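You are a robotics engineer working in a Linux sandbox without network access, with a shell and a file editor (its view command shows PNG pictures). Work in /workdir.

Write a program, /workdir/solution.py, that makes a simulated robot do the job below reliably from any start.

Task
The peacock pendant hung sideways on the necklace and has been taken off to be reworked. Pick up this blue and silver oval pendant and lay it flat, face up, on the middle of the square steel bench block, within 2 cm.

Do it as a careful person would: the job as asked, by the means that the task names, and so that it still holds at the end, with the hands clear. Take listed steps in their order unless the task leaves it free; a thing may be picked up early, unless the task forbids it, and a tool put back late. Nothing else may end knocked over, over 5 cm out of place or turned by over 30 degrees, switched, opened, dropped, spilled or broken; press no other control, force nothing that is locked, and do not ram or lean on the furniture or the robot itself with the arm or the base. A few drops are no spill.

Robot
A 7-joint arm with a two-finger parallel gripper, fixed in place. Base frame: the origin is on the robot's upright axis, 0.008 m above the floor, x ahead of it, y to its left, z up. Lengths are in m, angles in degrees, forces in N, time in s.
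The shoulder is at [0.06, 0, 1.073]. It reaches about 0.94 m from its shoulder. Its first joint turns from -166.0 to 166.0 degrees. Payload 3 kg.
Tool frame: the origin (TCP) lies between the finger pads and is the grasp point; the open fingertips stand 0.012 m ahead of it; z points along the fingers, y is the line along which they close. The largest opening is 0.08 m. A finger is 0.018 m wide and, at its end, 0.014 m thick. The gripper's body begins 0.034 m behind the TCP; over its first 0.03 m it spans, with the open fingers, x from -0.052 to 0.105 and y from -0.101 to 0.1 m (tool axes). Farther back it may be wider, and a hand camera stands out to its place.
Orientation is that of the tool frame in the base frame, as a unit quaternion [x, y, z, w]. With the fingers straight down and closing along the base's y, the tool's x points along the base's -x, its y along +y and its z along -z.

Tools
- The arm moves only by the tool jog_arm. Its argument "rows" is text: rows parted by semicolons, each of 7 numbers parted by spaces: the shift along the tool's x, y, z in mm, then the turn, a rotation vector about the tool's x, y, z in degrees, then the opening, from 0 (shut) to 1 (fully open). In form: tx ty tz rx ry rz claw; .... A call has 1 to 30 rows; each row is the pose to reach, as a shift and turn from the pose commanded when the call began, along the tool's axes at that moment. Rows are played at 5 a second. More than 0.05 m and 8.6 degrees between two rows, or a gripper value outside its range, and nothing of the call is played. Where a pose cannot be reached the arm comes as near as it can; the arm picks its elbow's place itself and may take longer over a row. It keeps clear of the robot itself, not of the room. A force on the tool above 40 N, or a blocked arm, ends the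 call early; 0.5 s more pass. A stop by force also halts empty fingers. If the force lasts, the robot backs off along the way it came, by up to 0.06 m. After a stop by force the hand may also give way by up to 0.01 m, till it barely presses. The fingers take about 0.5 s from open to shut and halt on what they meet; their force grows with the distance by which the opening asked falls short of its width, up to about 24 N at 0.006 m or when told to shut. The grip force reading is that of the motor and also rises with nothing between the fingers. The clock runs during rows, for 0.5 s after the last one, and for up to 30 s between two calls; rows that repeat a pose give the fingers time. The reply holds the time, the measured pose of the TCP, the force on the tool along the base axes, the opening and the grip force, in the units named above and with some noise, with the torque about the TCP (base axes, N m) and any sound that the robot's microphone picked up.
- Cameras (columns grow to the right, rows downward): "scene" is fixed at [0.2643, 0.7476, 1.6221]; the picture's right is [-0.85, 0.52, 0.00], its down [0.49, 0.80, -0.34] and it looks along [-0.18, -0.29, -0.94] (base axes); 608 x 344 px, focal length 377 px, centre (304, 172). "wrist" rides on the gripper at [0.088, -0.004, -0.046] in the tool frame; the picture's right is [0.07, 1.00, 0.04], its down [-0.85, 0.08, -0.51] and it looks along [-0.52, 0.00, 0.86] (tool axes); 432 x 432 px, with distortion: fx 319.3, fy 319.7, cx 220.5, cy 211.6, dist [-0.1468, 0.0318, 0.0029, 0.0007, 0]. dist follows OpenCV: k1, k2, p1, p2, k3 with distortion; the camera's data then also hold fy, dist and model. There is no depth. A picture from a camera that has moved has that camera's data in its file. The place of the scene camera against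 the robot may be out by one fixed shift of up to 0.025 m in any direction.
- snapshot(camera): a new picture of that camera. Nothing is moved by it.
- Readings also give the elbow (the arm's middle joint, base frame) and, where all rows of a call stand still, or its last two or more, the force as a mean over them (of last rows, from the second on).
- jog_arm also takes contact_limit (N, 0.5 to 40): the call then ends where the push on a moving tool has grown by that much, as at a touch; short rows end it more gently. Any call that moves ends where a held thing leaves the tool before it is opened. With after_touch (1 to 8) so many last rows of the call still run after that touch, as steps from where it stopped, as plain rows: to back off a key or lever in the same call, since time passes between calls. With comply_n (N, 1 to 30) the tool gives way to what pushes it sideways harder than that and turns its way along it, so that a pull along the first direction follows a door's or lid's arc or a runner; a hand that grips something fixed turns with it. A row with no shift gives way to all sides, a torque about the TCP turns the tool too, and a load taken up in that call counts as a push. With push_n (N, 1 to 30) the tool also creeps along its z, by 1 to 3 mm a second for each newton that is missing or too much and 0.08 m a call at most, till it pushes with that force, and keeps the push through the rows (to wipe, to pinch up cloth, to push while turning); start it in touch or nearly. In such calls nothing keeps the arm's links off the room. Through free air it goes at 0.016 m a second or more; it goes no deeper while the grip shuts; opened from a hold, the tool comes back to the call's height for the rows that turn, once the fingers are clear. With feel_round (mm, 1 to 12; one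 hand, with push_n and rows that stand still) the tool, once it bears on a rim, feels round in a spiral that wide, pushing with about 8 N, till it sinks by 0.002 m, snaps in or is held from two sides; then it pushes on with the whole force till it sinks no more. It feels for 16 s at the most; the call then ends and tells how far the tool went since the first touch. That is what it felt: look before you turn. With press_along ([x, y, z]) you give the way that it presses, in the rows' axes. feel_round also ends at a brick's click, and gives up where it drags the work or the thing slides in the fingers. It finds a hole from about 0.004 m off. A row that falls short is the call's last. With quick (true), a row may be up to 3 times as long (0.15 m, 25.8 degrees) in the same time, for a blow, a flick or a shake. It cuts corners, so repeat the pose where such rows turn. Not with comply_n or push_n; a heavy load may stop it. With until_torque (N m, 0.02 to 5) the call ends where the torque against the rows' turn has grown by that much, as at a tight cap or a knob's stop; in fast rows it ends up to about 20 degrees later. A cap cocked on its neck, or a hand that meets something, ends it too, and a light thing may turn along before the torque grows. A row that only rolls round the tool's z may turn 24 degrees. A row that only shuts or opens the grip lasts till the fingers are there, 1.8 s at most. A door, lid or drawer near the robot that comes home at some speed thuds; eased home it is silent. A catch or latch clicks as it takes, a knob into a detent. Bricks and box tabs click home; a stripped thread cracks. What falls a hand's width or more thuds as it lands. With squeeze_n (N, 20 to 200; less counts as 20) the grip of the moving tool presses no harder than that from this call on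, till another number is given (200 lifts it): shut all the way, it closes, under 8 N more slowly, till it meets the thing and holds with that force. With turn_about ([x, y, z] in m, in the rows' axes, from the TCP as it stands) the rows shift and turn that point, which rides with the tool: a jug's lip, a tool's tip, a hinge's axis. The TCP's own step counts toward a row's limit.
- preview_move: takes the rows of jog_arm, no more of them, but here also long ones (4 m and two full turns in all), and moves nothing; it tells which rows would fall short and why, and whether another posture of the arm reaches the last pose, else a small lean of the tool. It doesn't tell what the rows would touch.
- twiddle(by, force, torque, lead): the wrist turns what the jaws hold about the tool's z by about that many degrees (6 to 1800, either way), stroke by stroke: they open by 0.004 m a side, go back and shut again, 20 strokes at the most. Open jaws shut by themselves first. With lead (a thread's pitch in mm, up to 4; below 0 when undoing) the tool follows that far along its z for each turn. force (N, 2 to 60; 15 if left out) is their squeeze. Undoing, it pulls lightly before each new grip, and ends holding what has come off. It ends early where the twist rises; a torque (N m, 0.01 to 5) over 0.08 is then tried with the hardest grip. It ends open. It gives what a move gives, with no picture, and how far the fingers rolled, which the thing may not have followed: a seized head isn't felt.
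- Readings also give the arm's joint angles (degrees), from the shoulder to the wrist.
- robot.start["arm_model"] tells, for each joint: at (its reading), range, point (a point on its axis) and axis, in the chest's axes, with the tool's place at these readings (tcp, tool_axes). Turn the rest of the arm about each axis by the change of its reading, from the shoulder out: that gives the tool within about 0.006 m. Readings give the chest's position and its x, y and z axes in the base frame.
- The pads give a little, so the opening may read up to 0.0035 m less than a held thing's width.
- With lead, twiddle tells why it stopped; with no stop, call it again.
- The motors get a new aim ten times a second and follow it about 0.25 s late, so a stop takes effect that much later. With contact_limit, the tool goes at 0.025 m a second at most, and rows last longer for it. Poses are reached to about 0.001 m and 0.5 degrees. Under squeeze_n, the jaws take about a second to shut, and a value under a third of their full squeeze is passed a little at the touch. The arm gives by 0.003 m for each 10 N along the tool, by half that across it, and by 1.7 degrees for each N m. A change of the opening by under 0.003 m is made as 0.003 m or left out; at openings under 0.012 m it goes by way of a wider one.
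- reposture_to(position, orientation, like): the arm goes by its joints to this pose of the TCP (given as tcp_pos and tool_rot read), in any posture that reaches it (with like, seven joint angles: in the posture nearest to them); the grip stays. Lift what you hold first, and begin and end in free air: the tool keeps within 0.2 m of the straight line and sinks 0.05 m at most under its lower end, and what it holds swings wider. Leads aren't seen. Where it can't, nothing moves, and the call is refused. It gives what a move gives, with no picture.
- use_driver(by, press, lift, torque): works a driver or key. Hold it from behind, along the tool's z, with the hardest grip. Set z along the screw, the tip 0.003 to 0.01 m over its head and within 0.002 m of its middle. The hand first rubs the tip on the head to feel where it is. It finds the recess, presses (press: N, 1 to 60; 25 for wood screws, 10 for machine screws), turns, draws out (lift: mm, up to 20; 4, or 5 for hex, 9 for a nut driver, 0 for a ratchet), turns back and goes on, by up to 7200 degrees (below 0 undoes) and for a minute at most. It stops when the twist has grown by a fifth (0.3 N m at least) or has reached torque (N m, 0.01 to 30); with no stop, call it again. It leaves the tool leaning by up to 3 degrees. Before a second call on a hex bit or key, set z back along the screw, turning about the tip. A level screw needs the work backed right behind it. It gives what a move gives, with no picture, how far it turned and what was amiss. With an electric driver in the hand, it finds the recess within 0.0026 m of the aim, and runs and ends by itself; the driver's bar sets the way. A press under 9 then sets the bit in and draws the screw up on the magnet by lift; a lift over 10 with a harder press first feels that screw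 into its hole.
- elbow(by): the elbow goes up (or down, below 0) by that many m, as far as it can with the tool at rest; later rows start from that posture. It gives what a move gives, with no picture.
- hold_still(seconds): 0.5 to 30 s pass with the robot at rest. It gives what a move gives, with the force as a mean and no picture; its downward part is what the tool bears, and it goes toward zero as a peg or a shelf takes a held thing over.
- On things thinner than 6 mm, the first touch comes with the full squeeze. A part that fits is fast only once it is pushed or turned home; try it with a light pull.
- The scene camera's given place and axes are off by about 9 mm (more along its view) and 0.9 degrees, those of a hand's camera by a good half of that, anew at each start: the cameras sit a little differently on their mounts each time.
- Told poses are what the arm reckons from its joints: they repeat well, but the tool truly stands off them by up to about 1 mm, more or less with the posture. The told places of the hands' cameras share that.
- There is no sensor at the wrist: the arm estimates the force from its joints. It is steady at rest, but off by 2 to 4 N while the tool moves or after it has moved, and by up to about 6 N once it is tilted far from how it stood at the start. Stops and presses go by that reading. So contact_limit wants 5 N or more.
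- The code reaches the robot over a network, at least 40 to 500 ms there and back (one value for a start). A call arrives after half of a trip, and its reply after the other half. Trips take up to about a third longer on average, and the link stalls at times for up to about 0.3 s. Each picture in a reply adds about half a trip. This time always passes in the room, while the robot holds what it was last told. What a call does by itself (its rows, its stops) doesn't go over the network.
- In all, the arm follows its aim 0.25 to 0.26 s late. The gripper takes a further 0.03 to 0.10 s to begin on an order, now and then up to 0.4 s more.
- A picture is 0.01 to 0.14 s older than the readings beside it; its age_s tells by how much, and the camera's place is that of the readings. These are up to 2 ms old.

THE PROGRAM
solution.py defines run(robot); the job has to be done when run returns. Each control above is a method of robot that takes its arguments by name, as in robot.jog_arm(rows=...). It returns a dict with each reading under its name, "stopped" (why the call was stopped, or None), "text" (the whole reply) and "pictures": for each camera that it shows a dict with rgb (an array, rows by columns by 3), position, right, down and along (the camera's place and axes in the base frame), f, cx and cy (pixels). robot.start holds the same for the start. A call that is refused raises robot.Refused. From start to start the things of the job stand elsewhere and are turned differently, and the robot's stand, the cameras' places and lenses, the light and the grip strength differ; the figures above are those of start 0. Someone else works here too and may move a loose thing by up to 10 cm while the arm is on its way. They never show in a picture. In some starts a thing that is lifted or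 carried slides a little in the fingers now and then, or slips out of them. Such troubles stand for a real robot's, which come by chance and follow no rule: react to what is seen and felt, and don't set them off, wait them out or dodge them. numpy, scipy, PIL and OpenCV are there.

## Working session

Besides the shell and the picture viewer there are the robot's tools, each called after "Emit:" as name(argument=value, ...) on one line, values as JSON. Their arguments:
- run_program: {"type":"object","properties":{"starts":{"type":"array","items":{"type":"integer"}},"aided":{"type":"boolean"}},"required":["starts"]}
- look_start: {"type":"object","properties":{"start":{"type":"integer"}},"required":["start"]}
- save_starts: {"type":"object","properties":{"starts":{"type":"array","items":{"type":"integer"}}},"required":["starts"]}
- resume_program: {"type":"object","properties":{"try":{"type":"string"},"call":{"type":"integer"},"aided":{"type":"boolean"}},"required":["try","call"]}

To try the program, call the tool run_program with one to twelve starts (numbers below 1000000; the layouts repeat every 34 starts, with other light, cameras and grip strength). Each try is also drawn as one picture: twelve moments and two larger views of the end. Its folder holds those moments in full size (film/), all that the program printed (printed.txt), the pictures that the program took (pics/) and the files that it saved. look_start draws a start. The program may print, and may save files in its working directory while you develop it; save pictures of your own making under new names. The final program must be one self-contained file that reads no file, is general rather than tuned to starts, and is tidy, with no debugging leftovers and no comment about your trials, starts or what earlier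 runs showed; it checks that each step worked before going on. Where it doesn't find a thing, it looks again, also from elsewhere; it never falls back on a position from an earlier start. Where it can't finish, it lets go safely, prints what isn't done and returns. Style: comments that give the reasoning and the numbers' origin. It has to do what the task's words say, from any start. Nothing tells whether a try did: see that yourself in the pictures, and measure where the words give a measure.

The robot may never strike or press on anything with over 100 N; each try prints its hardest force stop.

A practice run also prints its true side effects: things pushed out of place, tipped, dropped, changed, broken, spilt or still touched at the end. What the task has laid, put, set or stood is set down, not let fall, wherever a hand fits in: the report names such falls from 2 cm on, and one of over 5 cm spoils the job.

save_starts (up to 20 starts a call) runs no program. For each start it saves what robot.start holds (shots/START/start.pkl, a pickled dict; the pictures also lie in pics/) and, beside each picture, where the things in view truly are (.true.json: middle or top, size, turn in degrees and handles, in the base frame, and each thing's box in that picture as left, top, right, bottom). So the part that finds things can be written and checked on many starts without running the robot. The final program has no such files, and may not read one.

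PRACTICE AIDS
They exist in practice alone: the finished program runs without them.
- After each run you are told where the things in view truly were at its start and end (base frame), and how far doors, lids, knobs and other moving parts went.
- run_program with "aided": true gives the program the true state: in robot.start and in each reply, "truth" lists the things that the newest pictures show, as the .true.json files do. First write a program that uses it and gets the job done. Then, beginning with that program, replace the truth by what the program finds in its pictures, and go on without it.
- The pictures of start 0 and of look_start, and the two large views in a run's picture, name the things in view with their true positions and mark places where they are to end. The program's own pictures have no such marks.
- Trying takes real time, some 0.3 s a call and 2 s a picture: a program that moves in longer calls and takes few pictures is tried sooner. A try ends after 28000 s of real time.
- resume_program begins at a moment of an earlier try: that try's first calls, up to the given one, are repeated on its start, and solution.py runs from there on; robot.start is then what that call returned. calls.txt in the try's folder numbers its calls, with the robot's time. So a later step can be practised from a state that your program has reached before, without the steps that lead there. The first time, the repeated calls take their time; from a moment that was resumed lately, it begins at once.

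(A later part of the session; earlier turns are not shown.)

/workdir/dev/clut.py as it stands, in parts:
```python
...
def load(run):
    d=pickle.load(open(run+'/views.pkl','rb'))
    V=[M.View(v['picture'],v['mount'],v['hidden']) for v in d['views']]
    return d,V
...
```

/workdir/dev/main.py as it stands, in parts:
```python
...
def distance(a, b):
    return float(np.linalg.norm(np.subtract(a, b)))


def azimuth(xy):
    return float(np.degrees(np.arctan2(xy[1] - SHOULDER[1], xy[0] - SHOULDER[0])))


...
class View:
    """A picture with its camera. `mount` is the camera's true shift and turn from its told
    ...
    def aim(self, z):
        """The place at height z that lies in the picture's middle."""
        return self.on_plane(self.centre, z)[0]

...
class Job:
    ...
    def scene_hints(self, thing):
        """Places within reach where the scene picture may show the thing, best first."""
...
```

```bash
cd /workdir && for s in 107 109; do echo == $s; tail -n +14 runs/007_start$s/log.txt | grep -v '^look' | cut -c1-130; done; echo == 112; grep -v '^look' runs/007_start112/log.txt | cut -c1-130;  echo == 104; tail -n 16 runs/007_start104/log.txt | cut -c1-130
```

```text
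== 107
play (5) -> True t15.8 [0.2196, 0.5576, 0.893] h184 w0.0799 F[0.1, -0.1, -0.1]  
calibrate  -> ([-0.002  -0.0035 -0.0056 -0.0017  0.0126 -0.0061],0.7556) 
scene_hints  -> ([0.2609 0.7055],[0.2209 0.5335],[0.2049 0.4375]) 
play (16) -> True t22.0 [0.2569, 0.6864, 0.9542] h74 w0.0799 F[-1.2, -0.3, -0.2]  
block_in (,V5) -> Block([0.2601 0.6909],48,0.7746) 
scene_hints  -> ([0.0624 0.6225],[0.3354 0.798 ],[0.0264 0.405 ],[-0.0681  0.4395]) 
play (7) -> True t25.3 [0.0622, 0.6014, 0.9564] h90 w0.0799 F[1.2, 2.6, -0.6]  
pendant_in (,V6,0.2) -> Pendant([0.0606 0.6047],0.7556,172.1,0.5214,0.3954) 
in_place  -> False 
play (12) -> True t28.7 [0.0607, 0.6054, 0.845] h172 w0.0799 F[0.5, -1.0, -0.8]  
pendant_in (,V7) -> Pendant([0.0604 0.6047],0.7556,171.8,0.6803,0.3245) 
plan_grasp  -> Grasp(-50,0,0.007) 
play (8) -> True t31.2 [0.0613, 0.6056, 0.8446] h122 w0.0459 F[-0.3, 0.3, -1.5]  
play (4) -> True t32.5 [0.0605, 0.6048, 0.801] h122 w0.0459 F[0.1, -0.2, -0.6]  
pendant_in (,V8) -> Pendant([0.0606 0.6044],0.7556,172.4,0.4432,0.468) 
play (17) -> False t36.5 [0.0603, 0.6046, 0.7683] h122 w0.0459 F[-1.4, -1.1, 1.5] stopped in row 15: the force on the tool changed
play (1) -> True t37.3 [0.0598, 0.6044, 0.7696] h122 w0.0459 F[-2.0, -0.2, 0.6]  
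play (9) -> True t39.8 [0.0595, 0.6045, 0.77] h122 w0.0203 F[-0.5, -0.3, 0.4]  
pick_up  -> 0.0137 
play (4) -> False t41.0 [0.0604, 0.6038, 0.7934] h122 w0.0065 F[-0.9, -0.6, -0.8] stopped in row 4: the held thing left the tool; 
carry_to_block  -> False 
play (3) -> True t42.1 [0.0604, 0.6035, 0.8449] h122 w0.0346 F[0.0, -1.3, -2.0]  
play (3) -> True t43.3 [0.0603, 0.6039, 0.8953] h122 w0.0346 F[-0.5, 0.8, -0.4]  
block_in (,V9) -> None 
block_support (V9,Block([0.2601 0.6909],48,0.7746)) -> 0 
play (8) -> True t46.3 [0.2553, 0.672, 0.9554] h74 w0.0346 F[-1.7, -0.1, -0.8]  
block_in (,V10) -> Block([0.2596 0.6887],52,0.7746) 
pendant_in (,V9) -> Pendant([0.0478 0.6042],0.7556,117.7,0.7751,1) 
in_place  -> False 
play (8) -> True t49.5 [0.0475, 0.6031, 0.8445] h118 w0.0346 F[1.0, -0.1, -0.2]  
pendant_in (,V11) -> Pendant([0.0477 0.6047],0.7556,116.3,0.7825,1) 
play (1) -> True t50.5 [0.0478, 0.6031, 0.8553] h118 w0.0346 F[-1.0, 1.2, -0.6]  
play (4) -> True t51.9 [0.0477, 0.6001, 0.9565] h118 w0.0346 F[-0.9, 0.0, -0.2]  
== 109
play (5) -> True t14.8 [0.4006, 0.47, 0.9167] h164 w0.0800 F[-0.9, 0.6, 1.0]  
calibrate  -> ([-0.0051 -0.0036  0.0065 -0.001   0.0108 -0.0006],0.7701) 
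scene_hints  -> ([0.5069 0.625 ],[0.1309 0.719 ]) 
play (16) -> True t21.1 [0.4779, 0.586, 0.9692] h54 w0.0800 F[0.0, -1.4, 0.9]  
block_in (,V5) -> Block([0.4859 0.6199],60,0.7891) 
scene_hints  -> ([0.3444 0.627 ],[0.6699 0.3225],[0.1134 0.426 ],[0.6564 0.2685]) 
play (5) -> True t24.3 [0.3364, 0.6077, 0.9705] h66 w0.0800 F[0.2, -1.8, 2.3]  
pendant_in (,V6,0.2) -> Pendant([0.3218 0.6229],0.7701,132.1,0.603,0.4586) 
in_place  -> False 
play (10) -> True t27.3 [0.3218, 0.6232, 0.86] h132 w0.0800 F[0.3, -1.5, 0.3]  
pendant_in (,V7) -> Pendant([0.3216 0.6232],0.7701,134.3,0.6099,0.52) 
plan_grasp  -> Grasp(40,-0.002,0.007) 
play (7) -> True t29.5 [0.3218, 0.6233, 0.8598] h174 w0.0442 F[0.2, -0.7, 0.4]  
play (4) -> True t30.8 [0.3238, 0.6229, 0.8153] h174 w0.0442 F[0.2, -1.7, 1.6]  
pendant_in (,V8) -> Pendant([0.321  0.6234],0.7701,141.8,0.4907,0.5784) 
play (17) -> False t34.9 [0.3235, 0.6226, 0.7824] h174 w0.0442 F[-0.3, -0.4, 1.9] stopped in row 16: the force on the tool changed
play (1) -> True t35.7 [0.3236, 0.6226, 0.7837] h174 w0.0442 F[-0.2, -0.6, 0.9]  
play (9) -> True t38.2 [0.3236, 0.6226, 0.7836] h174 w0.0205 F[-0.2, -0.6, 0.9]  
pick_up  -> 0.0132 
play (4) -> True t39.6 [0.3235, 0.6224, 0.8167] h174 w0.0205 F[0.0, -2.7, 1.2]  
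play (8) -> False t41.7 [0.4852, 0.6206, 0.8178] h174 w0.0000 F[-0.6, -1.4, 1.1] stopped in row 8: the held thing left the tool; t
carry_to_block  -> False 
play (3) -> True t42.9 [0.4844, 0.62, 0.8595] h174 w0.0339 F[-0.4, -1.7, -0.1]  
play (3) -> True t44.0 [0.4863, 0.6212, 0.9099] h174 w0.0339 F[0.5, -0.3, 1.6]  
block_in (,V9) -> Block([0.4853 0.62  ],60,0.7891) 
pendant_in (,V9) -> Pendant([0.4765 0.6047],0.7891,13.03,0.4449,0.9022) 
in_place  -> False 
play (4) -> True t46.2 [0.4761, 0.605, 0.8787] h193 w0.0339 F[-0.9, -1.6, 1.5]  
pendant_in (,V10) -> Pendant([0.4765 0.6047],0.7891,9.283,0.471,0.8951) 
play (6) -> True t48.2 [0.3997, 0.4943, 0.9702] h193 w0.0339 F[-0.1, -1.8, 0.1]  
== 112
scene_hints  -> ([0.2518 0.6728]) 
scene_hints  -> ([0.0653 0.4588],[-0.3847  0.2953],[0.0698 0.3613],[-0.3817  0.2053]) 
play (13) -> True t5.6 [-0.0641, 0.4184, 0.9923] h22 w0.0800 F[-2.5, 0.5, 1.6]  REACH
play (9) -> True t6.6 [-0.0647, 0.418, 0.9926] h22 w0.0800 F[-2.5, 0.5, 1.6]  REACH
calibrate  -> None 
play (11) -> True t7.6 [-0.0647, 0.418, 0.9926] h22 w0.0800 F[-2.5, 0.5, 1.6]  REACH
play (11) -> True t8.5 [-0.0647, 0.418, 0.9926] h22 w0.0800 F[-2.5, 0.5, 1.7]  REACH
calibrate  -> None 
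play (11) -> True t9.5 [-0.0647, 0.418, 0.9926] h22 w0.0800 F[-2.5, 0.5, 1.7]  REACH
play (11) -> True t10.5 [-0.0647, 0.418, 0.9926] h22 w0.0800 F[-2.4, 0.5, 1.6]  REACH
calibrate  -> None 
play (18) -> True t14.9 [-0.3709, 0.3171, 0.9799] h146 w0.0800 F[0.3, 0.4, 1.9]  
play (3) -> True t16.2 [-0.3983, 0.2744, 0.9808] h146 w0.0800 F[1.1, 1.4, 1.6]  
calibrate  -> None 
play (14) -> True t18.0 [-0.2279, 0.3041, 0.9806] h126 w0.0800 F[-1.4, 0.5, 0.0]  REACH
play (8) -> True t19.0 [-0.2281, 0.3043, 0.9805] h126 w0.0800 F[-1.1, 0.4, 0.1]  REACH
calibrate  -> None 
play (6) -> True t20.9 [-0.3712, 0.2279, 0.9804] h155 w0.0800 F[-0.5, 0.2, 1.1]  
play (3) -> True t22.3 [-0.392, 0.1831, 0.9801] h155 w0.0800 F[0.3, 1.9, 1.0]  
calibrate  -> None 
play (2) -> True t23.5 [-0.3919, 0.1832, 0.9801] h155 w0.0800 F[0.3, 1.9, 1.0]  
== 104
play (4) -> True t50.6 [0.1639, 0.4525, 0.8068] h218 w0.0361 F[-0.7, -0.9, -2.7]  
play (13) -> True t54.1 [0.3143, 0.7019, 0.8067] h218 w0.0361 F[-1.8, -1.0, -2.1]  
look  -> V9 
block_support (V9,Block([0.3137 0.7015],40,0.7788)) -> 0.9886 
carry_to_block  -> True 
play (9) -> False t57.0 [0.3136, 0.7022, 0.7917] h218 w0.0361 F[-0.2, 1.6, 0.8] stopped in row 8: the force on the tool changed by
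play (1) -> True t58.1 [0.3139, 0.7021, 0.7926] h218 w0.0361 F[0.2, 1.1, 0.1]  
play (4) -> True t60.2 [0.3139, 0.7021, 0.7925] h218 w0.0480 F[0.2, 1.1, 0.1]  
set_down  -> True 
play (3) -> True t61.6 [0.3141, 0.7015, 0.8498] h218 w0.0480 F[-0.9, -0.2, -1.6]  
play (3) -> True t63.1 [0.3139, 0.702, 0.8996] h218 w0.0480 F[-1.8, -0.4, -1.9]  
look  -> V10 
block_in (,V10) -> Block([0.3152 0.7034],40,0.7788) 
pendant_in (,V10) -> Pendant([0.3148 0.7027],0.7788,130.2,0.5152,0.2935) 
in_place  -> True 
play (5) -> True t66.1 [0.2641, 0.5641, 0.9595] h218 w0.0480 F[-1.0, -0.4, -1.0]  
```

View /workdir/runs/007_start104/film.png

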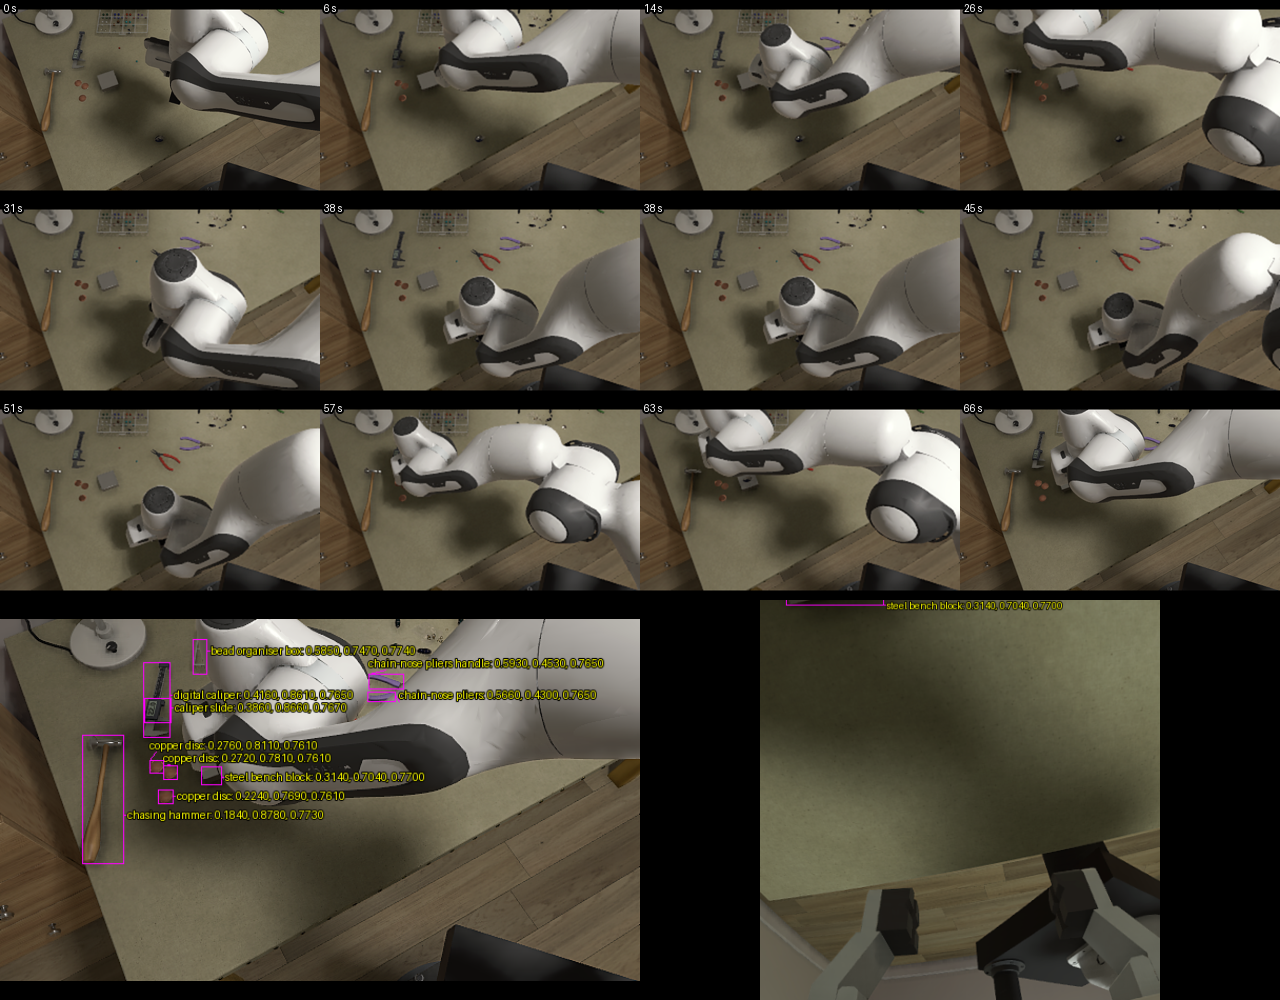

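```bash
cd /workdir && python dev/clut.py runs/007_start{104,107,109,108}; head -c 2500 runs/007_start112/calls.txt; ls runs/007_start112; python - <<'EOF'
import pickle
d=pickle.load(open('/workdir/runs/007_start112/views.pkl','rb'))
print(d['views'][0]['state']['text'])
print(d['views'][0]['state'].keys())
s=pickle.load(open('/workdir/shots/10/start.pkl','rb'))
print(s['text'])
EOF
```

```text
runs/007_start104 7 Grasp(turn=90, shift=0.0, room=0.007)
runs/007_start107 7 Grasp(turn=-50, shift=0.0, room=0.007)
runs/007_start109 7 Grasp(turn=40, shift=-0.002, room=0.007)
runs/007_start108 7 Grasp(turn=50, shift=0.0, room=0.007)
runs/007_start108 11 Grasp(turn=0, shift=0.0, room=0.007)
1 5.6 s jog_arm
2 5.7 s snapshot
3 6.6 s jog_arm
4 6.7 s snapshot
5 7.6 s jog_arm
6 7.7 s snapshot
7 8.5 s jog_arm
8 8.6 s snapshot
9 9.5 s jog_arm
10 9.6 s snapshot
11 10.5 s jog_arm
12 10.6 s snapshot
13 14.9 s jog_arm
14 15.0 s snapshot
15 16.2 s jog_arm
16 16.3 s snapshot
17 18.0 s jog_arm
18 18.1 s snapshot
19 19.0 s jog_arm
20 19.1 s snapshot
21 20.9 s jog_arm
22 21.0 s snapshot
23 22.3 s jog_arm
24 22.4 s snapshot
25 23.5 s jog_arm
calls.txt
film
film.png
log.txt
pics
printed.txt
solution.py
views.pkl
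time: 5.6
tcp_pos: [-0.0641, 0.4184, 0.9923]
tool_rot: [-0.19, 0.982, 0.001, -0.001]
ft_force: [-2.5, 0.5, 1.6]
wrist_torque: [-0.14, -0.18, -0.01]
gripper_width: 0.08
gripper_force: 0.1
joint angles: [12.4, -95.5, 70.3, 138.1, 78.9, 107.2, 31.6]
elbow: [-0.2661, 0.008, 1.071]
out of reach, approached as far as the arm can: row 4 (row 4: the arm would meet the robot's body; short by 0.02 m and 3.0 degrees)
joints allow a turn about the tool's z of: [80.0, -10.0]
chest position: [0.0, -0.0, 1.073]
chest axes: [[1.0, -0.0001, 0.0], [0.0001, 1.0, 0.0], [0.0, 0.0, 1.0]]
dict_keys(['stopped', 'text', 'time', 'tcp_pos', 'tool_rot', 'ft_force', 'wrist_torque', 'gripper_width', 'gripper_force', 'joint angles', 'elbow', 'out of reach, approached as far as the arm can', "joints allow a turn about the tool's z of", 'chest position', 'chest axes', 'pictures'])
time: 0.0
tcp_pos: [0.4415, 0.3247, 1.0266]
tool_rot: [-0.001, 1.0, -0.001, -0.001]
ft_force: [0.0, 0.0, 0.0]
wrist_torque: [0.0, 0.0, 0.0]
gripper_width: 0.08
gripper_force: 0.0
joint angles: [39.5, -4.9, 0.9, 131.2, 0.1, 53.8, 40.2]
elbow: [0.102, 0.036, 1.3952]
chest position: [0.0001, 0.0, 1.073]
chest axes: [[1.0, 0.0, 0.0], [0.0, 1.0, 0.0], [0.0, 0.0, 1.0]]
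```

View /tmp/c.png

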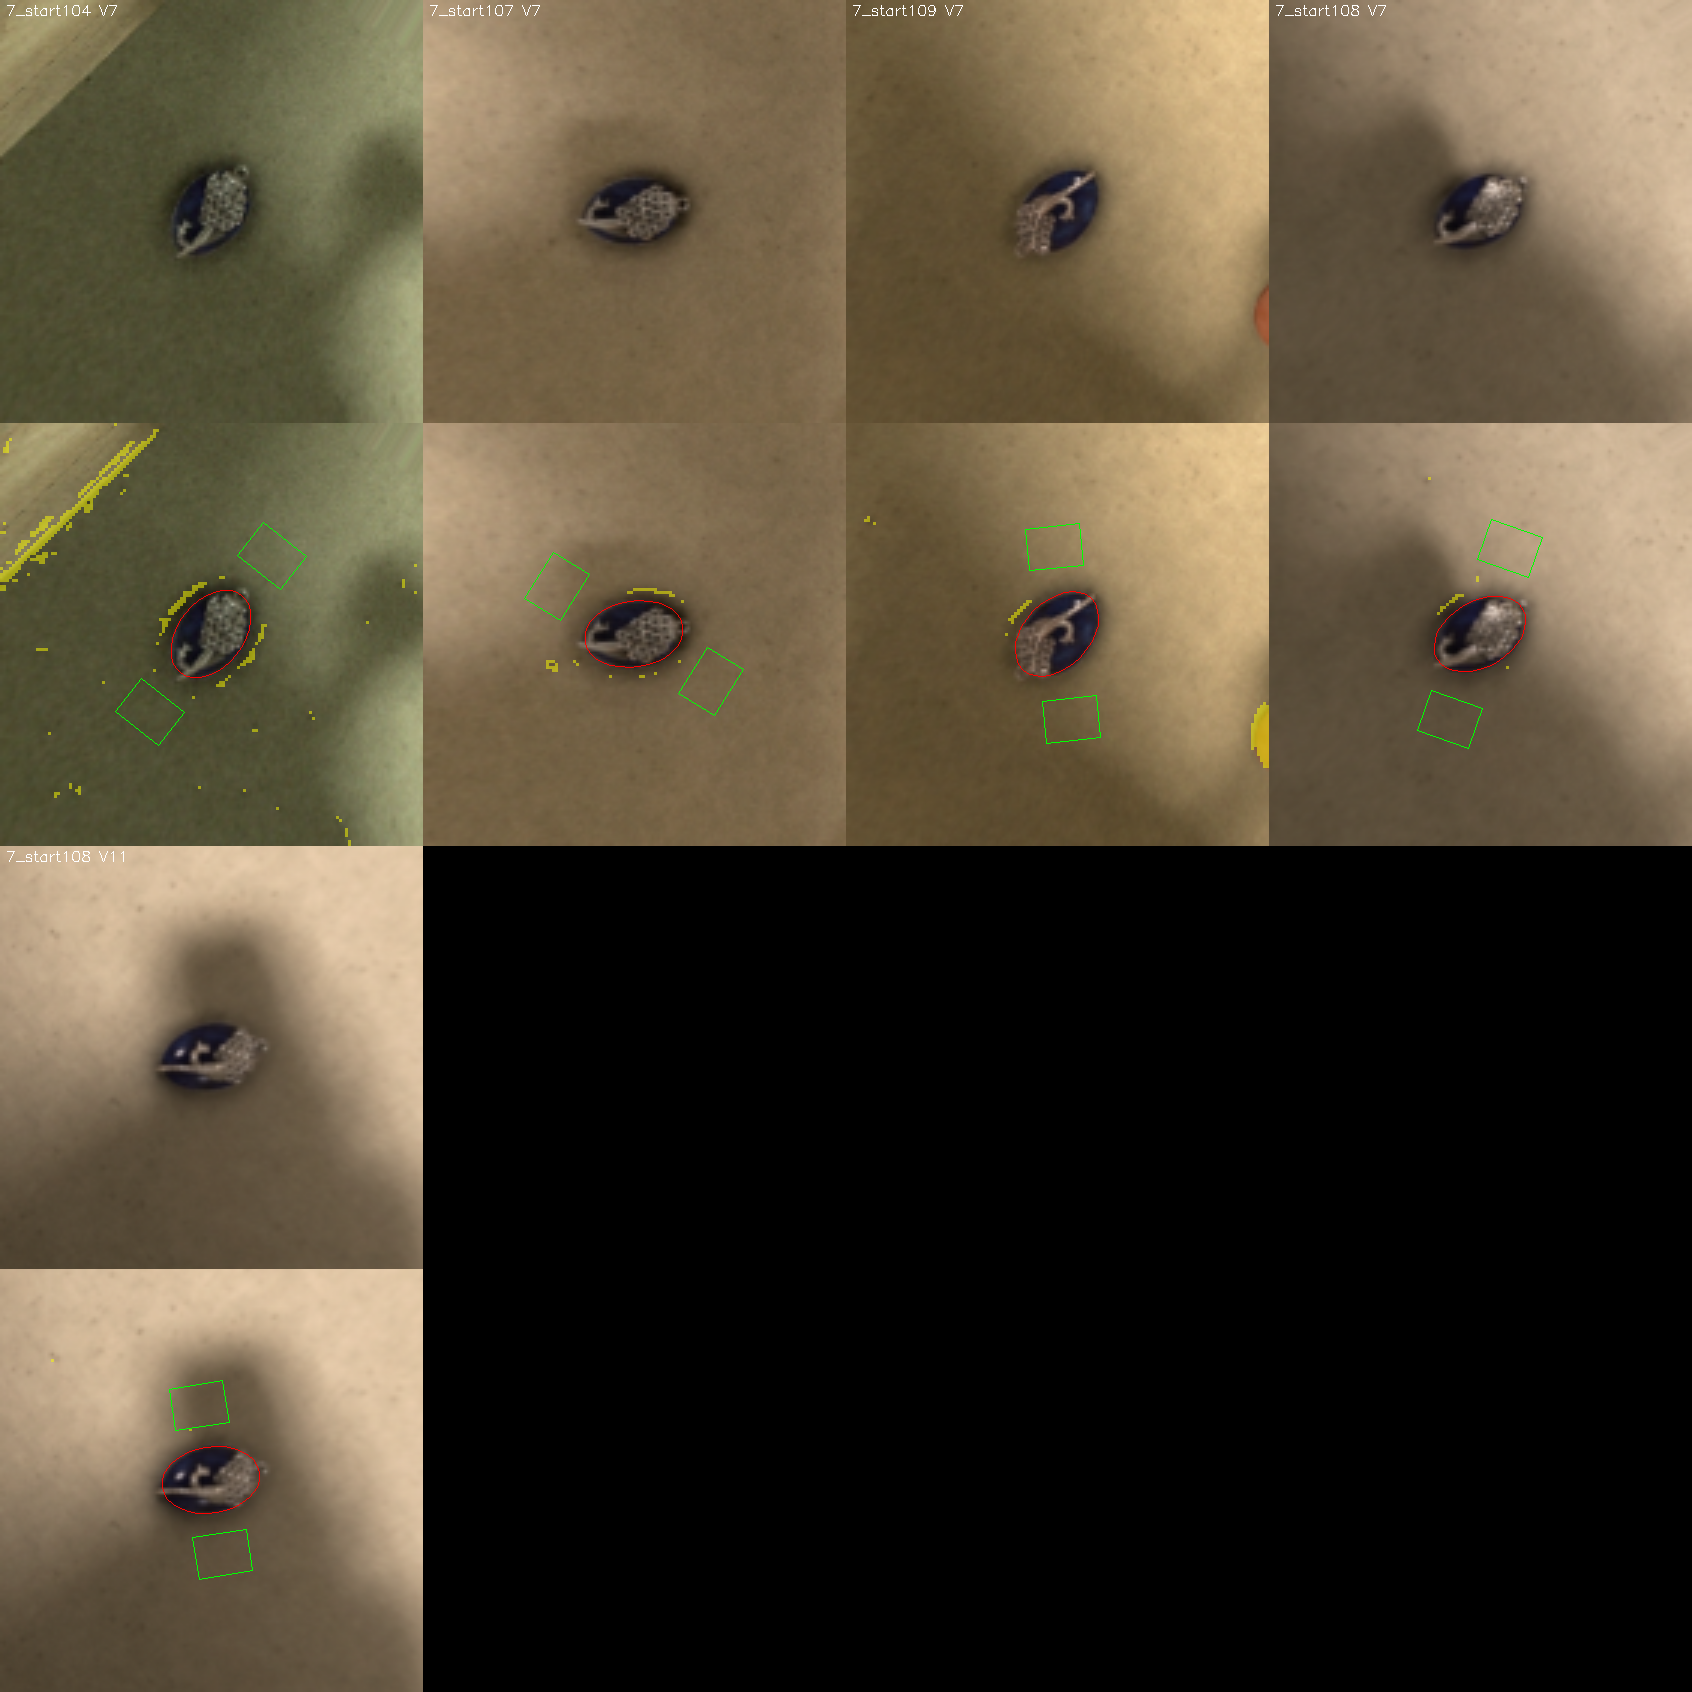

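View /workdir/runs/007_start112/film.png

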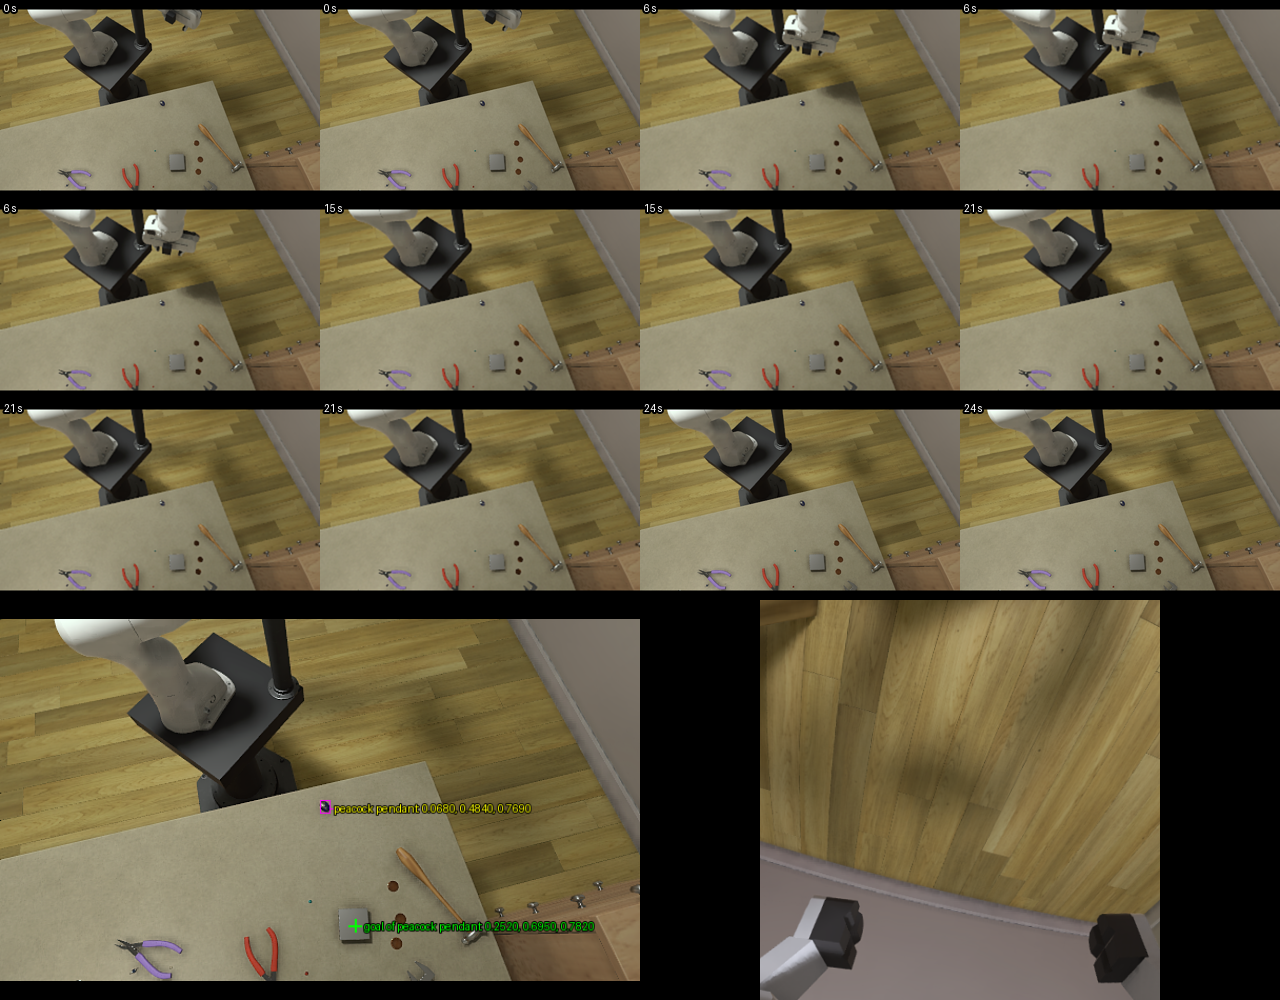

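```bash
cd /workdir && python - <<'EOF'
import pickle,numpy as np
for i in range(40):
    s=pickle.load(open(f'/workdir/shots/{i}/start.pkl','rb'))
    print(i,np.round(s['tcp_pos'],2),np.round(s['joint angles']).astype(int),np.round(s['pictures']['scene']['position'],2))
print(s['arm_model'])
import glob
for r in sorted(glob.glob('runs/007*')):
    d=pickle.load(open(r+'/views.pkl','rb'))
    print(r[-3:],[np.round(d['views'][k]['state']['joint angles']).astype(int).tolist() for k in (0,-2)])
EOF
```

```text
0 [-0.11  0.5   1.04] [ 84  -2  26 125   1  57 108] [0.26 0.75 1.62]
1 [0.07 0.47 1.03] [ 65 -10  23 136   5  54  85] [0.54 0.43 1.62]
2 [0.02 0.48 1.02] [ 52 -10  42 135   8  53  88] [0.25 0.57 1.64]
3 [0.07 0.38 1.03] [ 73 -27  16 151   9  55  82] [0.41 0.59 1.59]
4 [-0.05  0.41  0.97] [ 60 -18  46 149  18  45  91] [0.44 0.91 1.91]
5 [0.44 0.35 0.98] [ 42   1   1 132   0  47  42] [0.09 0.51 1.59]
6 [0.24 0.45 0.98] [ 66  -2   2 137   0  46  68] [0.35 0.71 1.58]
7 [-0.06  0.4   1.05] [ 78 -24  28 144  13  58  97] [0.32 0.48 1.69]
8 [-0.19  0.36  1.03] [ 55 -38  64 139  38  65  95] [0.12 0.75 1.63]
9 [0.37 0.31 1.06] [ 45 -18   0 140   0  58  45] [0.52 0.41 1.57]
10 [0.44 0.32 1.03] [ 40  -5   1 131   0  54  40] [0.1  0.66 1.61]
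11 [0.41 0.32 0.99] [ 42  -7   0 140   0  47  42] [0.11 0.67 1.53]
12 [-0.15  0.53  0.95] [128  13 -17 121   5  47 107] [0.19 0.78 1.63]
13 [-0.05  0.38  0.98] [ 74 -22  33 154  17  46  93] [0.35 0.59 1.63]
14 [0.48 0.06 1.03] [  8 -18   1 145   0  53   9] [0.58 0.51 1.61]
15 [-0.14  0.52  0.99] [126   7 -15 123   2  50 110] [0.24 0.79 1.61]
16 [0.25 0.34 1.04] [ 60 -26   1 150   0  57  60] [0.33 0.39 1.62]
17 [-0.05  0.44  0.99] [ 52 -16  51 142  16  49  92] [0.1  0.47 1.67]
18 [0.17 0.53 0.99] [ 78   5   0 125   0  49  78] [0.43 0.35 1.59]
19 [0.   0.41 0.96] [ 56 -18  43 151  18  44  85] [0.19 0.49 1.59]
20 [0.24 0.4  0.99] [ 65 -13   1 146   0  47  66] [0.18 0.57 1.61]
21 [-0.03  0.41  0.99] [ 60 -21  43 148  19  49  88] [0.07 0.44 1.61]
22 [0.09 0.53 0.96] [ 87   5   0 130   0  44  87] [0.39 0.51 1.62]
23 [0.31 0.42 1.01] [ 58  -6   1 134   0  51  59] [0.44 0.26 1.58]
24 [0.13 0.39 1.05] [ 78 -25   2 147   1  57  80] [0.32 0.6  1.61]
25 [0.29 0.4  1.03] [ 60 -12   1 139   0  53  60] [0.33 0.52 1.59]
26 [0.25 0.4  1.04] [ 64 -16   0 142   0  54  65] [0.39 0.51 1.66]
27 [-0.05  0.41  0.98] [ 60 -19  45 149  19  46  91] [0.41 0.56 1.6 ]
28 [0.11 0.45 0.97] [ 74  -8  11 145   2  44  83] [0.4  0.68 1.53]
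29 [0.43 0.22 1.04] [ 29 -18   1 143   0  55  30] [0.4  0.6  1.95]
30 [0.07 0.5  1.04] [ 67  -7  22 131   3  56  87] [0.4  0.31 1.6 ]
31 [0.4  0.27 1.  ] [ 38 -13   1 145   0  48  39] [0.12 0.66 1.55]
32 [0.17 0.47 1.02] [ 76  -8   0 136   0  52  76] [0.48 0.23 1.62]
33 [0.41 0.38 0.97] [ 48   2   0 131   0  46  48] [0.28 0.34 1.56]
34 [0.01 0.44 0.95] [ 64  -8  33 147   7  40  92] [0.34 0.7  1.58]
35 [0.4  0.28 1.02] [ 39 -15   0 143   0  52  40] [0.52 0.77 1.91]
36 [0.44 0.3  1.05] [ 38 -10   0 133   0  58  38] [0.11 0.66 1.61]
37 [0.16 0.4  1.01] [ 75 -19   0 149   0  50  75] [0.41 0.51 1.58]
38 [0.2  0.37 0.99] [ 68 -19   1 152   1  47  69] [0.3  0.45 1.63]
39 [0.38 0.3  0.99] [ 42 -12   1 145   0  46  42] [-0.01  0.58  1.56]
{'at': [41.76, -11.74, 0.67, 145.38, 0.09, 46.3, 42.29], 'range': [[-164.0, 164.0], [-99.0, 99.0], [-164.0, 164.0], [6.0, 174.0], [-164.0, 164.0], [-33.0, 179.0], [-209.0, 119.0]], 'point': [[0.06, 0.0, 0.0], [0.06, 0.0, 0.0], [0.0121, -0.0428, 0.3094], [0.0717, 0.0117, 0.3262], [0.3192, 0.2372, 0.1208], [0.3192, 0.2372, 0.1208], [0.3844, 0.2964, 0.0139]], 'axis': [[0.0, 0.0, 1.0], [-0.666, 0.746, 0.0], [-0.1517, -0.1355, 0.9791], [-0.6745, 0.7383, -0.0024], [0.5353, 0.4869, -0.6902], [-0.6737, 0.739, -0.0013], [0.0016, -0.0003, -1.0]], 'slides': [False, False, False, False, False, False, False], 'tcp': [0.3845, 0.2964, -0.0861], 'tool_axes': [[-1.0, -0.0012, -0.0016], [-0.0012, 1.0, -0.0003], [0.0016, -0.0003, -1.0]]}
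104 [[62, 11, 4, 118, -1, 51, -2], [60, 56, 14, 73, -15, 53, -141]]
105 [[40, 12, 22, 118, -6, 51, 2], [59, 50, 7, 81, -7, 49, 69]]
107 [[69, 12, 3, 118, -1, 51, -2], [73, 33, 0, 88, 0, 59, 0]]
108 [[58, 12, 12, 118, -3, 51, 0], [74, 66, -4, 54, 4, 60, 78]]
109 [[52, 11, -1, 118, 0, 51, -3], [42, 49, 20, 70, -16, 63, -111]]
110 [[69, 12, 3, 118, -1, 51, -2], [69, 55, 7, 75, -7, 50, -11]]
111 [[62, 11, -3, 118, 1, 51, -3], [48, 64, 24, 60, -25, 60, -154]]
112 [[12, -96, 70, 138, 79, 107, 32], [57, -75, 79, 130, 71, 89, -50]]
113 [[75, 12, -22, 118, 6, 51, -7], [59, 60, -2, 64, 2, 56, -68]]
114 [[73, 12, -6, 118, 2, 51, -4], [80, 51, -12, 84, 13, 47, 50]]
115 [[52, 12, 14, 118, -4, 51, 0], [64, 58, 4, 66, -4, 55, 29]]
116 [[32, 13, 27, 118, -7, 51, 2], [46, 50, 15, 84, -16, 48, -12]]
```

```bash
cd /workdir && cat > dev/summ.py <<'EOF'
import sys,re,glob
for r in sorted(glob.glob('runs/%s_start*'%sys.argv[1]),key=lambda r:int(r.split('start')[1])):
    if len(sys.argv)>2 and r.split('start')[1] not in sys.argv[2:]: continue
    L=open(r+'/log.txt').read().split('\n'); out=[]
    for i,l in enumerate(L):
        if l.startswith('plan_grasp'): out.append('G'+l.split('Grasp')[1].strip())
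        elif l.startswith('pendant_in'):
            m=re.search(r'Pendant\(\[(.*?)\],(.*?),(.*?),(.*?),(.*?)[,)]',l); v=re.search(r'V\d+',l).group(0)
            out.append(v+':'+('%.3f,%.3f,h%.0f,o%.2f,b%.2f'%(*map(float,m.group(1).split()),*map(float,m.groups()[2:])) if m else 'NONE'))
        elif l.startswith('pick_up'): out.append('pick:'+l.split('->')[1].strip()+' '+re.search(r'w0\.\d+',L[i-1]).group(0))
        elif l.startswith('carry'): out.append('carry:'+l.split('->')[1].strip()[0]+' '+[re.search(r'w-?0\.\d+',x).group(0) for x in L[:i] if x.startswith('play')][-1])
        elif l.startswith('set_down'): out.append('set:'+l.split('->')[1].strip()[0])
        elif l.startswith('turn_over'): out.append('FLIP')
        elif 'REACH' in l: out.append('REACH')
        elif l.startswith('block_in') and 'None' in l: out.append('noblock')
        elif l.startswith('calibrate') and 'None' in l: out.append('nocal')
        elif 'left the tool' in l: out.append('SLIP')
    print(r.split('start')[1],' '.join(out))
EOF
python dev/summ.py 007; python - <<'EOF'
import sys,pickle,json,numpy as np
sys.path.insert(0,'/workdir/dev'); import main as M
import glob
rel=[]
for i in range(40):
    s=pickle.load(open(f'/workdir/shots/{i}/start.pkl','rb'))
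    v=M.View(s['pictures']['scene']); c=v.aim(0.75)
    t=json.load(open(glob.glob(f'/workdir/shots/{i}/pics/*scene.true.json')[0]))
    if i==0: print(str(t)[:300])
    things=t if isinstance(t,list) else t.get('things',t)
    p=[x for x in things if 'peacock' in x['name']][0]['middle']; b=[x for x in things if x['name']=='steel bench block'][0]['middle']
    rel.append([M.azimuth(c),M.distance(c,M.SHOULDER),M.azimuth(p),M.azimuth(b),M.azimuth(p)-M.azimuth(c),M.azimuth(b)-M.azimuth(c),M.distance(p[:2],c),M.distance(b[:2],c),M.distance(p[:2],b[:2]),M.distance(p[:2],M.SHOULDER)])
np.set_printoptions(precision=2,suppress=True,linewidth=200)
print(np.min(rel,0)); print(np.max(rel,0))
EOF
```

```text
104 V6:0.164,0.453,h128,o0.54,b0.39 V7:0.164,0.453,h128,o0.67,b0.31 G(90,0,0.007) V8:0.165,0.453,h126,o0.53,b0.34 pick:0.0131 w0.0361 carry:T w0.0361 set:T V10:0.315,0.703,h130,o0.52,b0.29
105 V6:0.417,0.459,h18,o0.67,b0.50 V7:0.417,0.459,h20,o0.66,b0.47 G(-20,-0.002,0.007) V8:0.417,0.459,h16,o0.59,b0.42 pick:0.013 w0.0218 carry:T w0.0218 set:T V10:0.376,0.656,h17,o0.63,b0.40
107 V6:0.061,0.605,h172,o0.52,b0.40 V7:0.060,0.605,h172,o0.68,b0.32 G(-50,0,0.007) V8:0.061,0.604,h172,o0.44,b0.47 pick:0.0137 w0.0203 SLIP carry:F w0.0065 noblock V9:0.048,0.604,h118,o0.78,b1.00 V11:0.048,0.605,h116,o0.78,b1.00
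108 V6:0.410,0.458,h150,o0.56,b0.45 V7:0.410,0.459,h149,o0.66,b0.27 G(50,0,0.007) V8:0.411,0.458,h145,o0.57,b0.26 pick:0.013 w0.0250 SLIP carry:F w0.0000 noblock V9:0.413,0.458,h-10,o0.63,b0.30 V11:0.412,0.459,h-9,o0.58,b0.43 G(0,0,0.007) V12:0.412,0.459,h-10,o0.59,b0.50 pick:0.0132 w0.0202 carry:T w0.0202 set:T V14:0.305,0.746,h-11,o0.58,b0.31
109 V6:0.322,0.623,h132,o0.60,b0.46 V7:0.322,0.623,h134,o0.61,b0.52 G(40,-0.002,0.007) V8:0.321,0.623,h142,o0.49,b0.58 pick:0.0132 w0.0205 SLIP carry:F w0.0000 V9:0.476,0.605,h13,o0.44,b0.90 V10:0.476,0.605,h9,o0.47,b0.90
110 V6:0.071,0.612,h28,o0.53,b0.43 V7:0.071,0.612,h28,o0.56,b0.49 G(0,0,0.007) V8:NONE V9:0.067,0.532,h29,o0.61,b0.37 V10:0.067,0.532,h28,o0.58,b0.50 G(60,0,0.007) V11:0.068,0.532,h34,o0.40,b0.61 pick:0.0131 w0.0254 carry:T w0.0254 set:T V13:0.268,0.714,h40,o0.53,b0.45
111 V6:0.115,0.653,h146,o0.44,b0.35 V7:0.115,0.653,h147,o0.62,b0.21 G(80,0,0.007) V8:0.115,0.652,h140,o0.52,b0.24 pick:0.0129 w0.0354 carry:T w0.0348 set:T V10:0.418,0.687,h155,o0.45,b0.27
112 REACH REACH nocal REACH REACH nocal REACH REACH nocal nocal REACH REACH nocal nocal
113 V6:0.221,0.687,h125,o0.57,b0.33 V7:0.221,0.687,h125,o0.65,b0.27 G(0,0,0.007) V8:0.222,0.686,h124,o0.62,b0.22 pick:0.0133 w0.0198 carry:T w0.0198 set:T V10:0.467,0.653,h126,o0.63,b0.27
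114 V6:0.268,0.389,h61,o0.67,b0.47 V7:0.296,0.438,h64,o0.53,b0.42 V8:0.296,0.438,h63,o0.66,b0.49 G(-50,-0.002,0.007) V9:0.296,0.439,h65,o0.58,b0.33 pick:0.0129 w0.0203 carry:T w0.0203 set:T V11:0.302,0.672,h18,o0.62,b0.43
115 V6:0.294,0.568,h99,o0.60,b0.33 V7:0.294,0.568,h100,o0.66,b0.27 G(0,0.004,0.007) V8:0.213,0.591,h115,o0.44,b0.13 V9:0.213,0.589,h98,o0.62,b0.24 G(-60,0,0.007) V10:0.212,0.589,h98,o0.42,b0.42 SLIP pick:0.0133 w0.0209 carry:T w0.0205 set:T V12:0.363,0.697,h36,o0.65,b0.22
116 V6:0.467,0.278,h79,o0.58,b0.46 V7:0.466,0.279,h81,o0.70,b0.31 G(0,0,0.007) V8:NONE V9:0.426,0.339,h79,o0.48,b0.20 V10:0.426,0.339,h79,o0.67,b0.29 G(0,0,0.007) V11:0.426,0.339,h78,o0.58,b0.23 pick:0.0131 w0.0203 carry:T w0.0203 set:T V13:0.431,0.612,h78,o0.54,b0.22
{'time_s': 0.0, 'things': [{'name': 'peacock pendant', 'centre': [0.299, 0.437, 0.757], 'size': [0.022, 0.038, 0.011], 'yaw': 134.0, 'tilt': 0, 'foot_top_z': [0.752, 0.763], 'box': [223, 193, 233, 208]}, {'name': 'bench block face', 'top': [0.362, 0.672, 0.771], 'size': [0.056, 0.056], 'yaw': -54.0}Traceback (most recent call last):
  File "<stdin>", line 11, in <module>
KeyError: 'middle'
```

Emit:
save_starts(starts=[112,200,201,202,203,204,205,206,207,208,209,210,211,212,213,214,215,216,217,218])

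```text
shots/112: start.pkl, pics/000_scene.true.json, pics/000_wrist.true.json
shots/200: start.pkl, pics/000_scene.true.json, pics/000_wrist.true.json
shots/201: start.pkl, pics/000_scene.true.json, pics/000_wrist.true.json
shots/202: start.pkl, pics/000_scene.true.json, pics/000_wrist.true.json
shots/203: start.pkl, pics/000_scene.true.json, pics/000_wrist.true.json
shots/204: start.pkl, pics/000_scene.true.json, pics/000_wrist.true.json
shots/205: start.pkl, pics/000_scene.true.json, pics/000_wrist.true.json
shots/206: start.pkl, pics/000_scene.true.json, pics/000_wrist.true.json
shots/207: start.pkl, pics/000_scene.true.json, pics/000_wrist.true.json
shots/208: start.pkl, pics/000_scene.true.json, pics/000_wrist.true.json
shots/209: start.pkl, pics/000_scene.true.json, pics/000_wrist.true.json
shots/210: start.pkl, pics/000_scene.true.json, pics/000_wrist.true.json
shots/211: start.pkl, pics/000_scene.true.json, pics/000_wrist.true.json
shots/212: start.pkl, pics/000_scene.true.json, pics/000_wrist.true.json
shots/213: start.pkl, pics/000_scene.true.json, pics/000_wrist.true.json
shots/214: start.pkl, pics/000_scene.true.json, pics/000_wrist.true.json
shots/215: start.pkl, pics/000_scene.true.json, pics/000_wrist.true.json
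shots/216: start.pkl, pics/000_scene.true.json, pics/000_wrist.true.json
shots/217: start.pkl, pics/000_scene.true.json, pics/000_wrist.true.json
shots/218: start.pkl, pics/000_scene.true.json, pics/000_wrist.true.json
```

Emit:
save_starts(starts=[219,220,221,222,223,224,225,226,227,228,229,230,231,232,233,234,235,236,237,238])

```text
shots/219: start.pkl, pics/000_scene.true.json, pics/000_wrist.true.json
shots/220: start.pkl, pics/000_scene.true.json, pics/000_wrist.true.json
shots/221: start.pkl, pics/000_scene.true.json, pics/000_wrist.true.json
shots/222: start.pkl, pics/000_scene.true.json, pics/000_wrist.true.json
shots/223: start.pkl, pics/000_scene.true.json, pics/000_wrist.true.json
shots/224: start.pkl, pics/000_scene.true.json, pics/000_wrist.true.json
shots/225: start.pkl, pics/000_scene.true.json, pics/000_wrist.true.json
shots/226: start.pkl, pics/000_scene.true.json, pics/000_wrist.true.json
shots/227: start.pkl, pics/000_scene.true.json, pics/000_wrist.true.json
shots/228: start.pkl, pics/000_scene.true.json, pics/000_wrist.true.json
shots/229: start.pkl, pics/000_scene.true.json, pics/000_wrist.true.json
shots/230: start.pkl, pics/000_scene.true.json, pics/000_wrist.true.json
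shots/231: start.pkl, pics/000_scene.true.json, pics/000_wrist.true.json
shots/232: start.pkl, pics/000_scene.true.json, pics/000_wrist.true.json
shots/233: start.pkl, pics/000_scene.true.json, pics/000_wrist.true.json
shots/234: start.pkl, pics/000_scene.true.json, pics/000_wrist.true.json
shots/235: start.pkl, pics/000_scene.true.json, pics/000_wrist.true.json
shots/236: start.pkl, pics/000_scene.true.json, pics/000_wrist.true.json
shots/237: start.pkl, pics/000_scene.true.json, pics/000_wrist.true.json
shots/238: start.pkl, pics/000_scene.true.json, pics/000_wrist.true.json
```

Emit:
save_starts(starts=[239,240,241,242,243,244,245,246,247,248,249,250,251,252,253,254,255,256,257,258])

```text
shots/239: start.pkl, pics/000_scene.true.json, pics/000_wrist.true.json
shots/240: start.pkl, pics/000_scene.true.json, pics/000_wrist.true.json
shots/241: start.pkl, pics/000_scene.true.json, pics/000_wrist.true.json
shots/242: start.pkl, pics/000_scene.true.json, pics/000_wrist.true.json
shots/243: start.pkl, pics/000_scene.true.json, pics/000_wrist.true.json
shots/244: start.pkl, pics/000_scene.true.json, pics/000_wrist.true.json
shots/245: start.pkl, pics/000_scene.true.json, pics/000_wrist.true.json
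shots/246: start.pkl, pics/000_scene.true.json, pics/000_wrist.true.json
shots/247: start.pkl, pics/000_scene.true.json, pics/000_wrist.true.json
shots/248: start.pkl, pics/000_scene.true.json, pics/000_wrist.true.json
shots/249: start.pkl, pics/000_scene.true.json, pics/000_wrist.true.json
shots/250: start.pkl, pics/000_scene.true.json, pics/000_wrist.true.json
shots/251: start.pkl, pics/000_scene.true.json, pics/000_wrist.true.json
shots/252: start.pkl, pics/000_scene.true.json, pics/000_wrist.true.json
shots/253: start.pkl, pics/000_scene.true.json, pics/000_wrist.true.json
shots/254: start.pkl, pics/000_scene.true.json, pics/000_wrist.true.json
shots/255: start.pkl, pics/000_scene.true.json, pics/000_wrist.true.json
shots/256: start.pkl, pics/000_scene.true.json, pics/000_wrist.true.json
shots/257: start.pkl, pics/000_scene.true.json, pics/000_wrist.true.json
shots/258: start.pkl, pics/000_scene.true.json, pics/000_wrist.true.json
```

```bash
cd /workdir && cat > dev/t11.py <<'EOF'
import sys,pickle,json,numpy as np,glob,os
sys.path.insert(0,'/workdir/dev'); import main as M
from multiprocessing import Pool
def one(i):
    s=pickle.load(open(f'/workdir/shots/{i}/start.pkl','rb'))
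    v=M.View(s['pictures']['scene']); c=v.aim(0.75)
    things=json.load(open(glob.glob(f'/workdir/shots/{i}/pics/*scene.true.json')[0]))['things']
    p=[x['centre'] for x in things if 'peacock' in x['name']]; b=[x['centre'] for x in things if x['name']=='steel bench block']
    class R: start=s
    j=M.Job(R)
    hb=j.scene_hints('block'); hp=j.scene_hints('pendant')
    rank=lambda H,t: next((k for k,h in enumerate(H) if M.distance(h,t[0][:2])<0.06),-1) if t else -2
    rel=[M.azimuth(c),M.distance(c,M.SHOULDER),M.azimuth(p[0])-M.azimuth(c),M.azimuth(b[0])-M.azimuth(c),M.distance(p[0][:2],c),M.distance(b[0][:2],c),M.distance(p[0][:2],b[0][:2]),M.distance(p[0][:2],M.SHOULDER),M.distance(b[0][:2],M.SHOULDER)] if p and b else None
    return i,rank(hb,b),rank(hp,p),rel,s['tcp_pos'],s['joint angles']
if __name__=='__main__':
    ids=sorted(int(d) for d in os.listdir('/workdir/shots') if d.isdigit())
    res=Pool(2).map(one,ids)
    np.set_printoptions(precision=2,suppress=True,linewidth=200)
    print('not first',[(r[0],r[1],r[2]) for r in res if r[1] or r[2]])
    rel=[r[3] for r in res if r[3]]
    print(np.min(rel,0)); print(np.max(rel,0))
    for r in res:
        if abs(r[5][2])>50 or r[4][0]<-0.15: print(r[0],np.round(r[4],2),np.round(r[5]))
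EOF
time python dev/t11.py
```

```text
not first [(0, -2, 0), (1, -2, 0), (3, -2, 0), (4, -2, 0), (5, -2, 0), (7, -2, 0), (8, -2, 0), (9, -2, 0), (10, -2, 0), (12, -2, 0), (13, -2, 0), (14, -2, 0), (15, -2, 0), (16, -2, 0), (17, -2, 0), (21, -2, 0), (22, 0, 1), (24, -2, 0), (27, -2, 0), (29, -2, 0), (30, -2, 0), (34, -2, 0), (36, -2, 0), (38, -2, 0), (39, -2, 0), (112, -2, 0), (202, -2, 0), (203, -2, 0), (204, -2, 0), (206, -2, 0), (208, -2, 0), (209, -2, 0), (212, -2, 0), (213, -2, 0), (216, -2, 0), (217, -2, 0), (218, -2, 0), (221, -2, 0), (223, -2, 0), (224, -2, 0), (226, -2, 0), (227, -2, 0), (229, -2, 0), (230, -2, 0), (231, -2, 0), (234, -2, 0), (235, -2, 0), (237, -2, 0), (238, -2, 0), (239, -2, 0), (240, -2, 0), (242, -2, 0), (243, -2, 0), (244, -2, 0), (245, -2, 0), (247, -2, 0), (249, -2, 0), (250, -2, 0), (255, -2, 0), (256, -2, 0), (257, -2, 0), (258, -2, 0)]
[ 43.5    0.43 -25.71 -15.07   0.01   0.1    0.1    0.44   0.69]
[85.82  0.71 22.42 16.02  0.27  0.31  0.37  0.71  0.79]
8 [-0.19  0.36  1.03] [ 55. -38.  64. 139.  38.  65.  95.]
17 [-0.05  0.44  0.99] [ 52. -16.  51. 142.  16.  49.  92.]
112 [-0.19  0.36  1.  ] [ 50. -40.  71. 141.  44.  62.  92.]
204 [-0.06  0.46  1.  ] [ 50. -12.  54. 139.  13.  49.  95.]
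209 [-0.2   0.36  0.99] [ 49. -42.  74. 141.  46.  62.  91.]
245 [-0.06  0.45  0.99] [ 51. -13.  54. 140.  14.  49.  95.]
255 [-0.18  0.52  1.  ] [128.  10. -14. 118.   3.  53. 113.]
real	2m18.317s
user	4m17.666s
sys	0m8.508s
```

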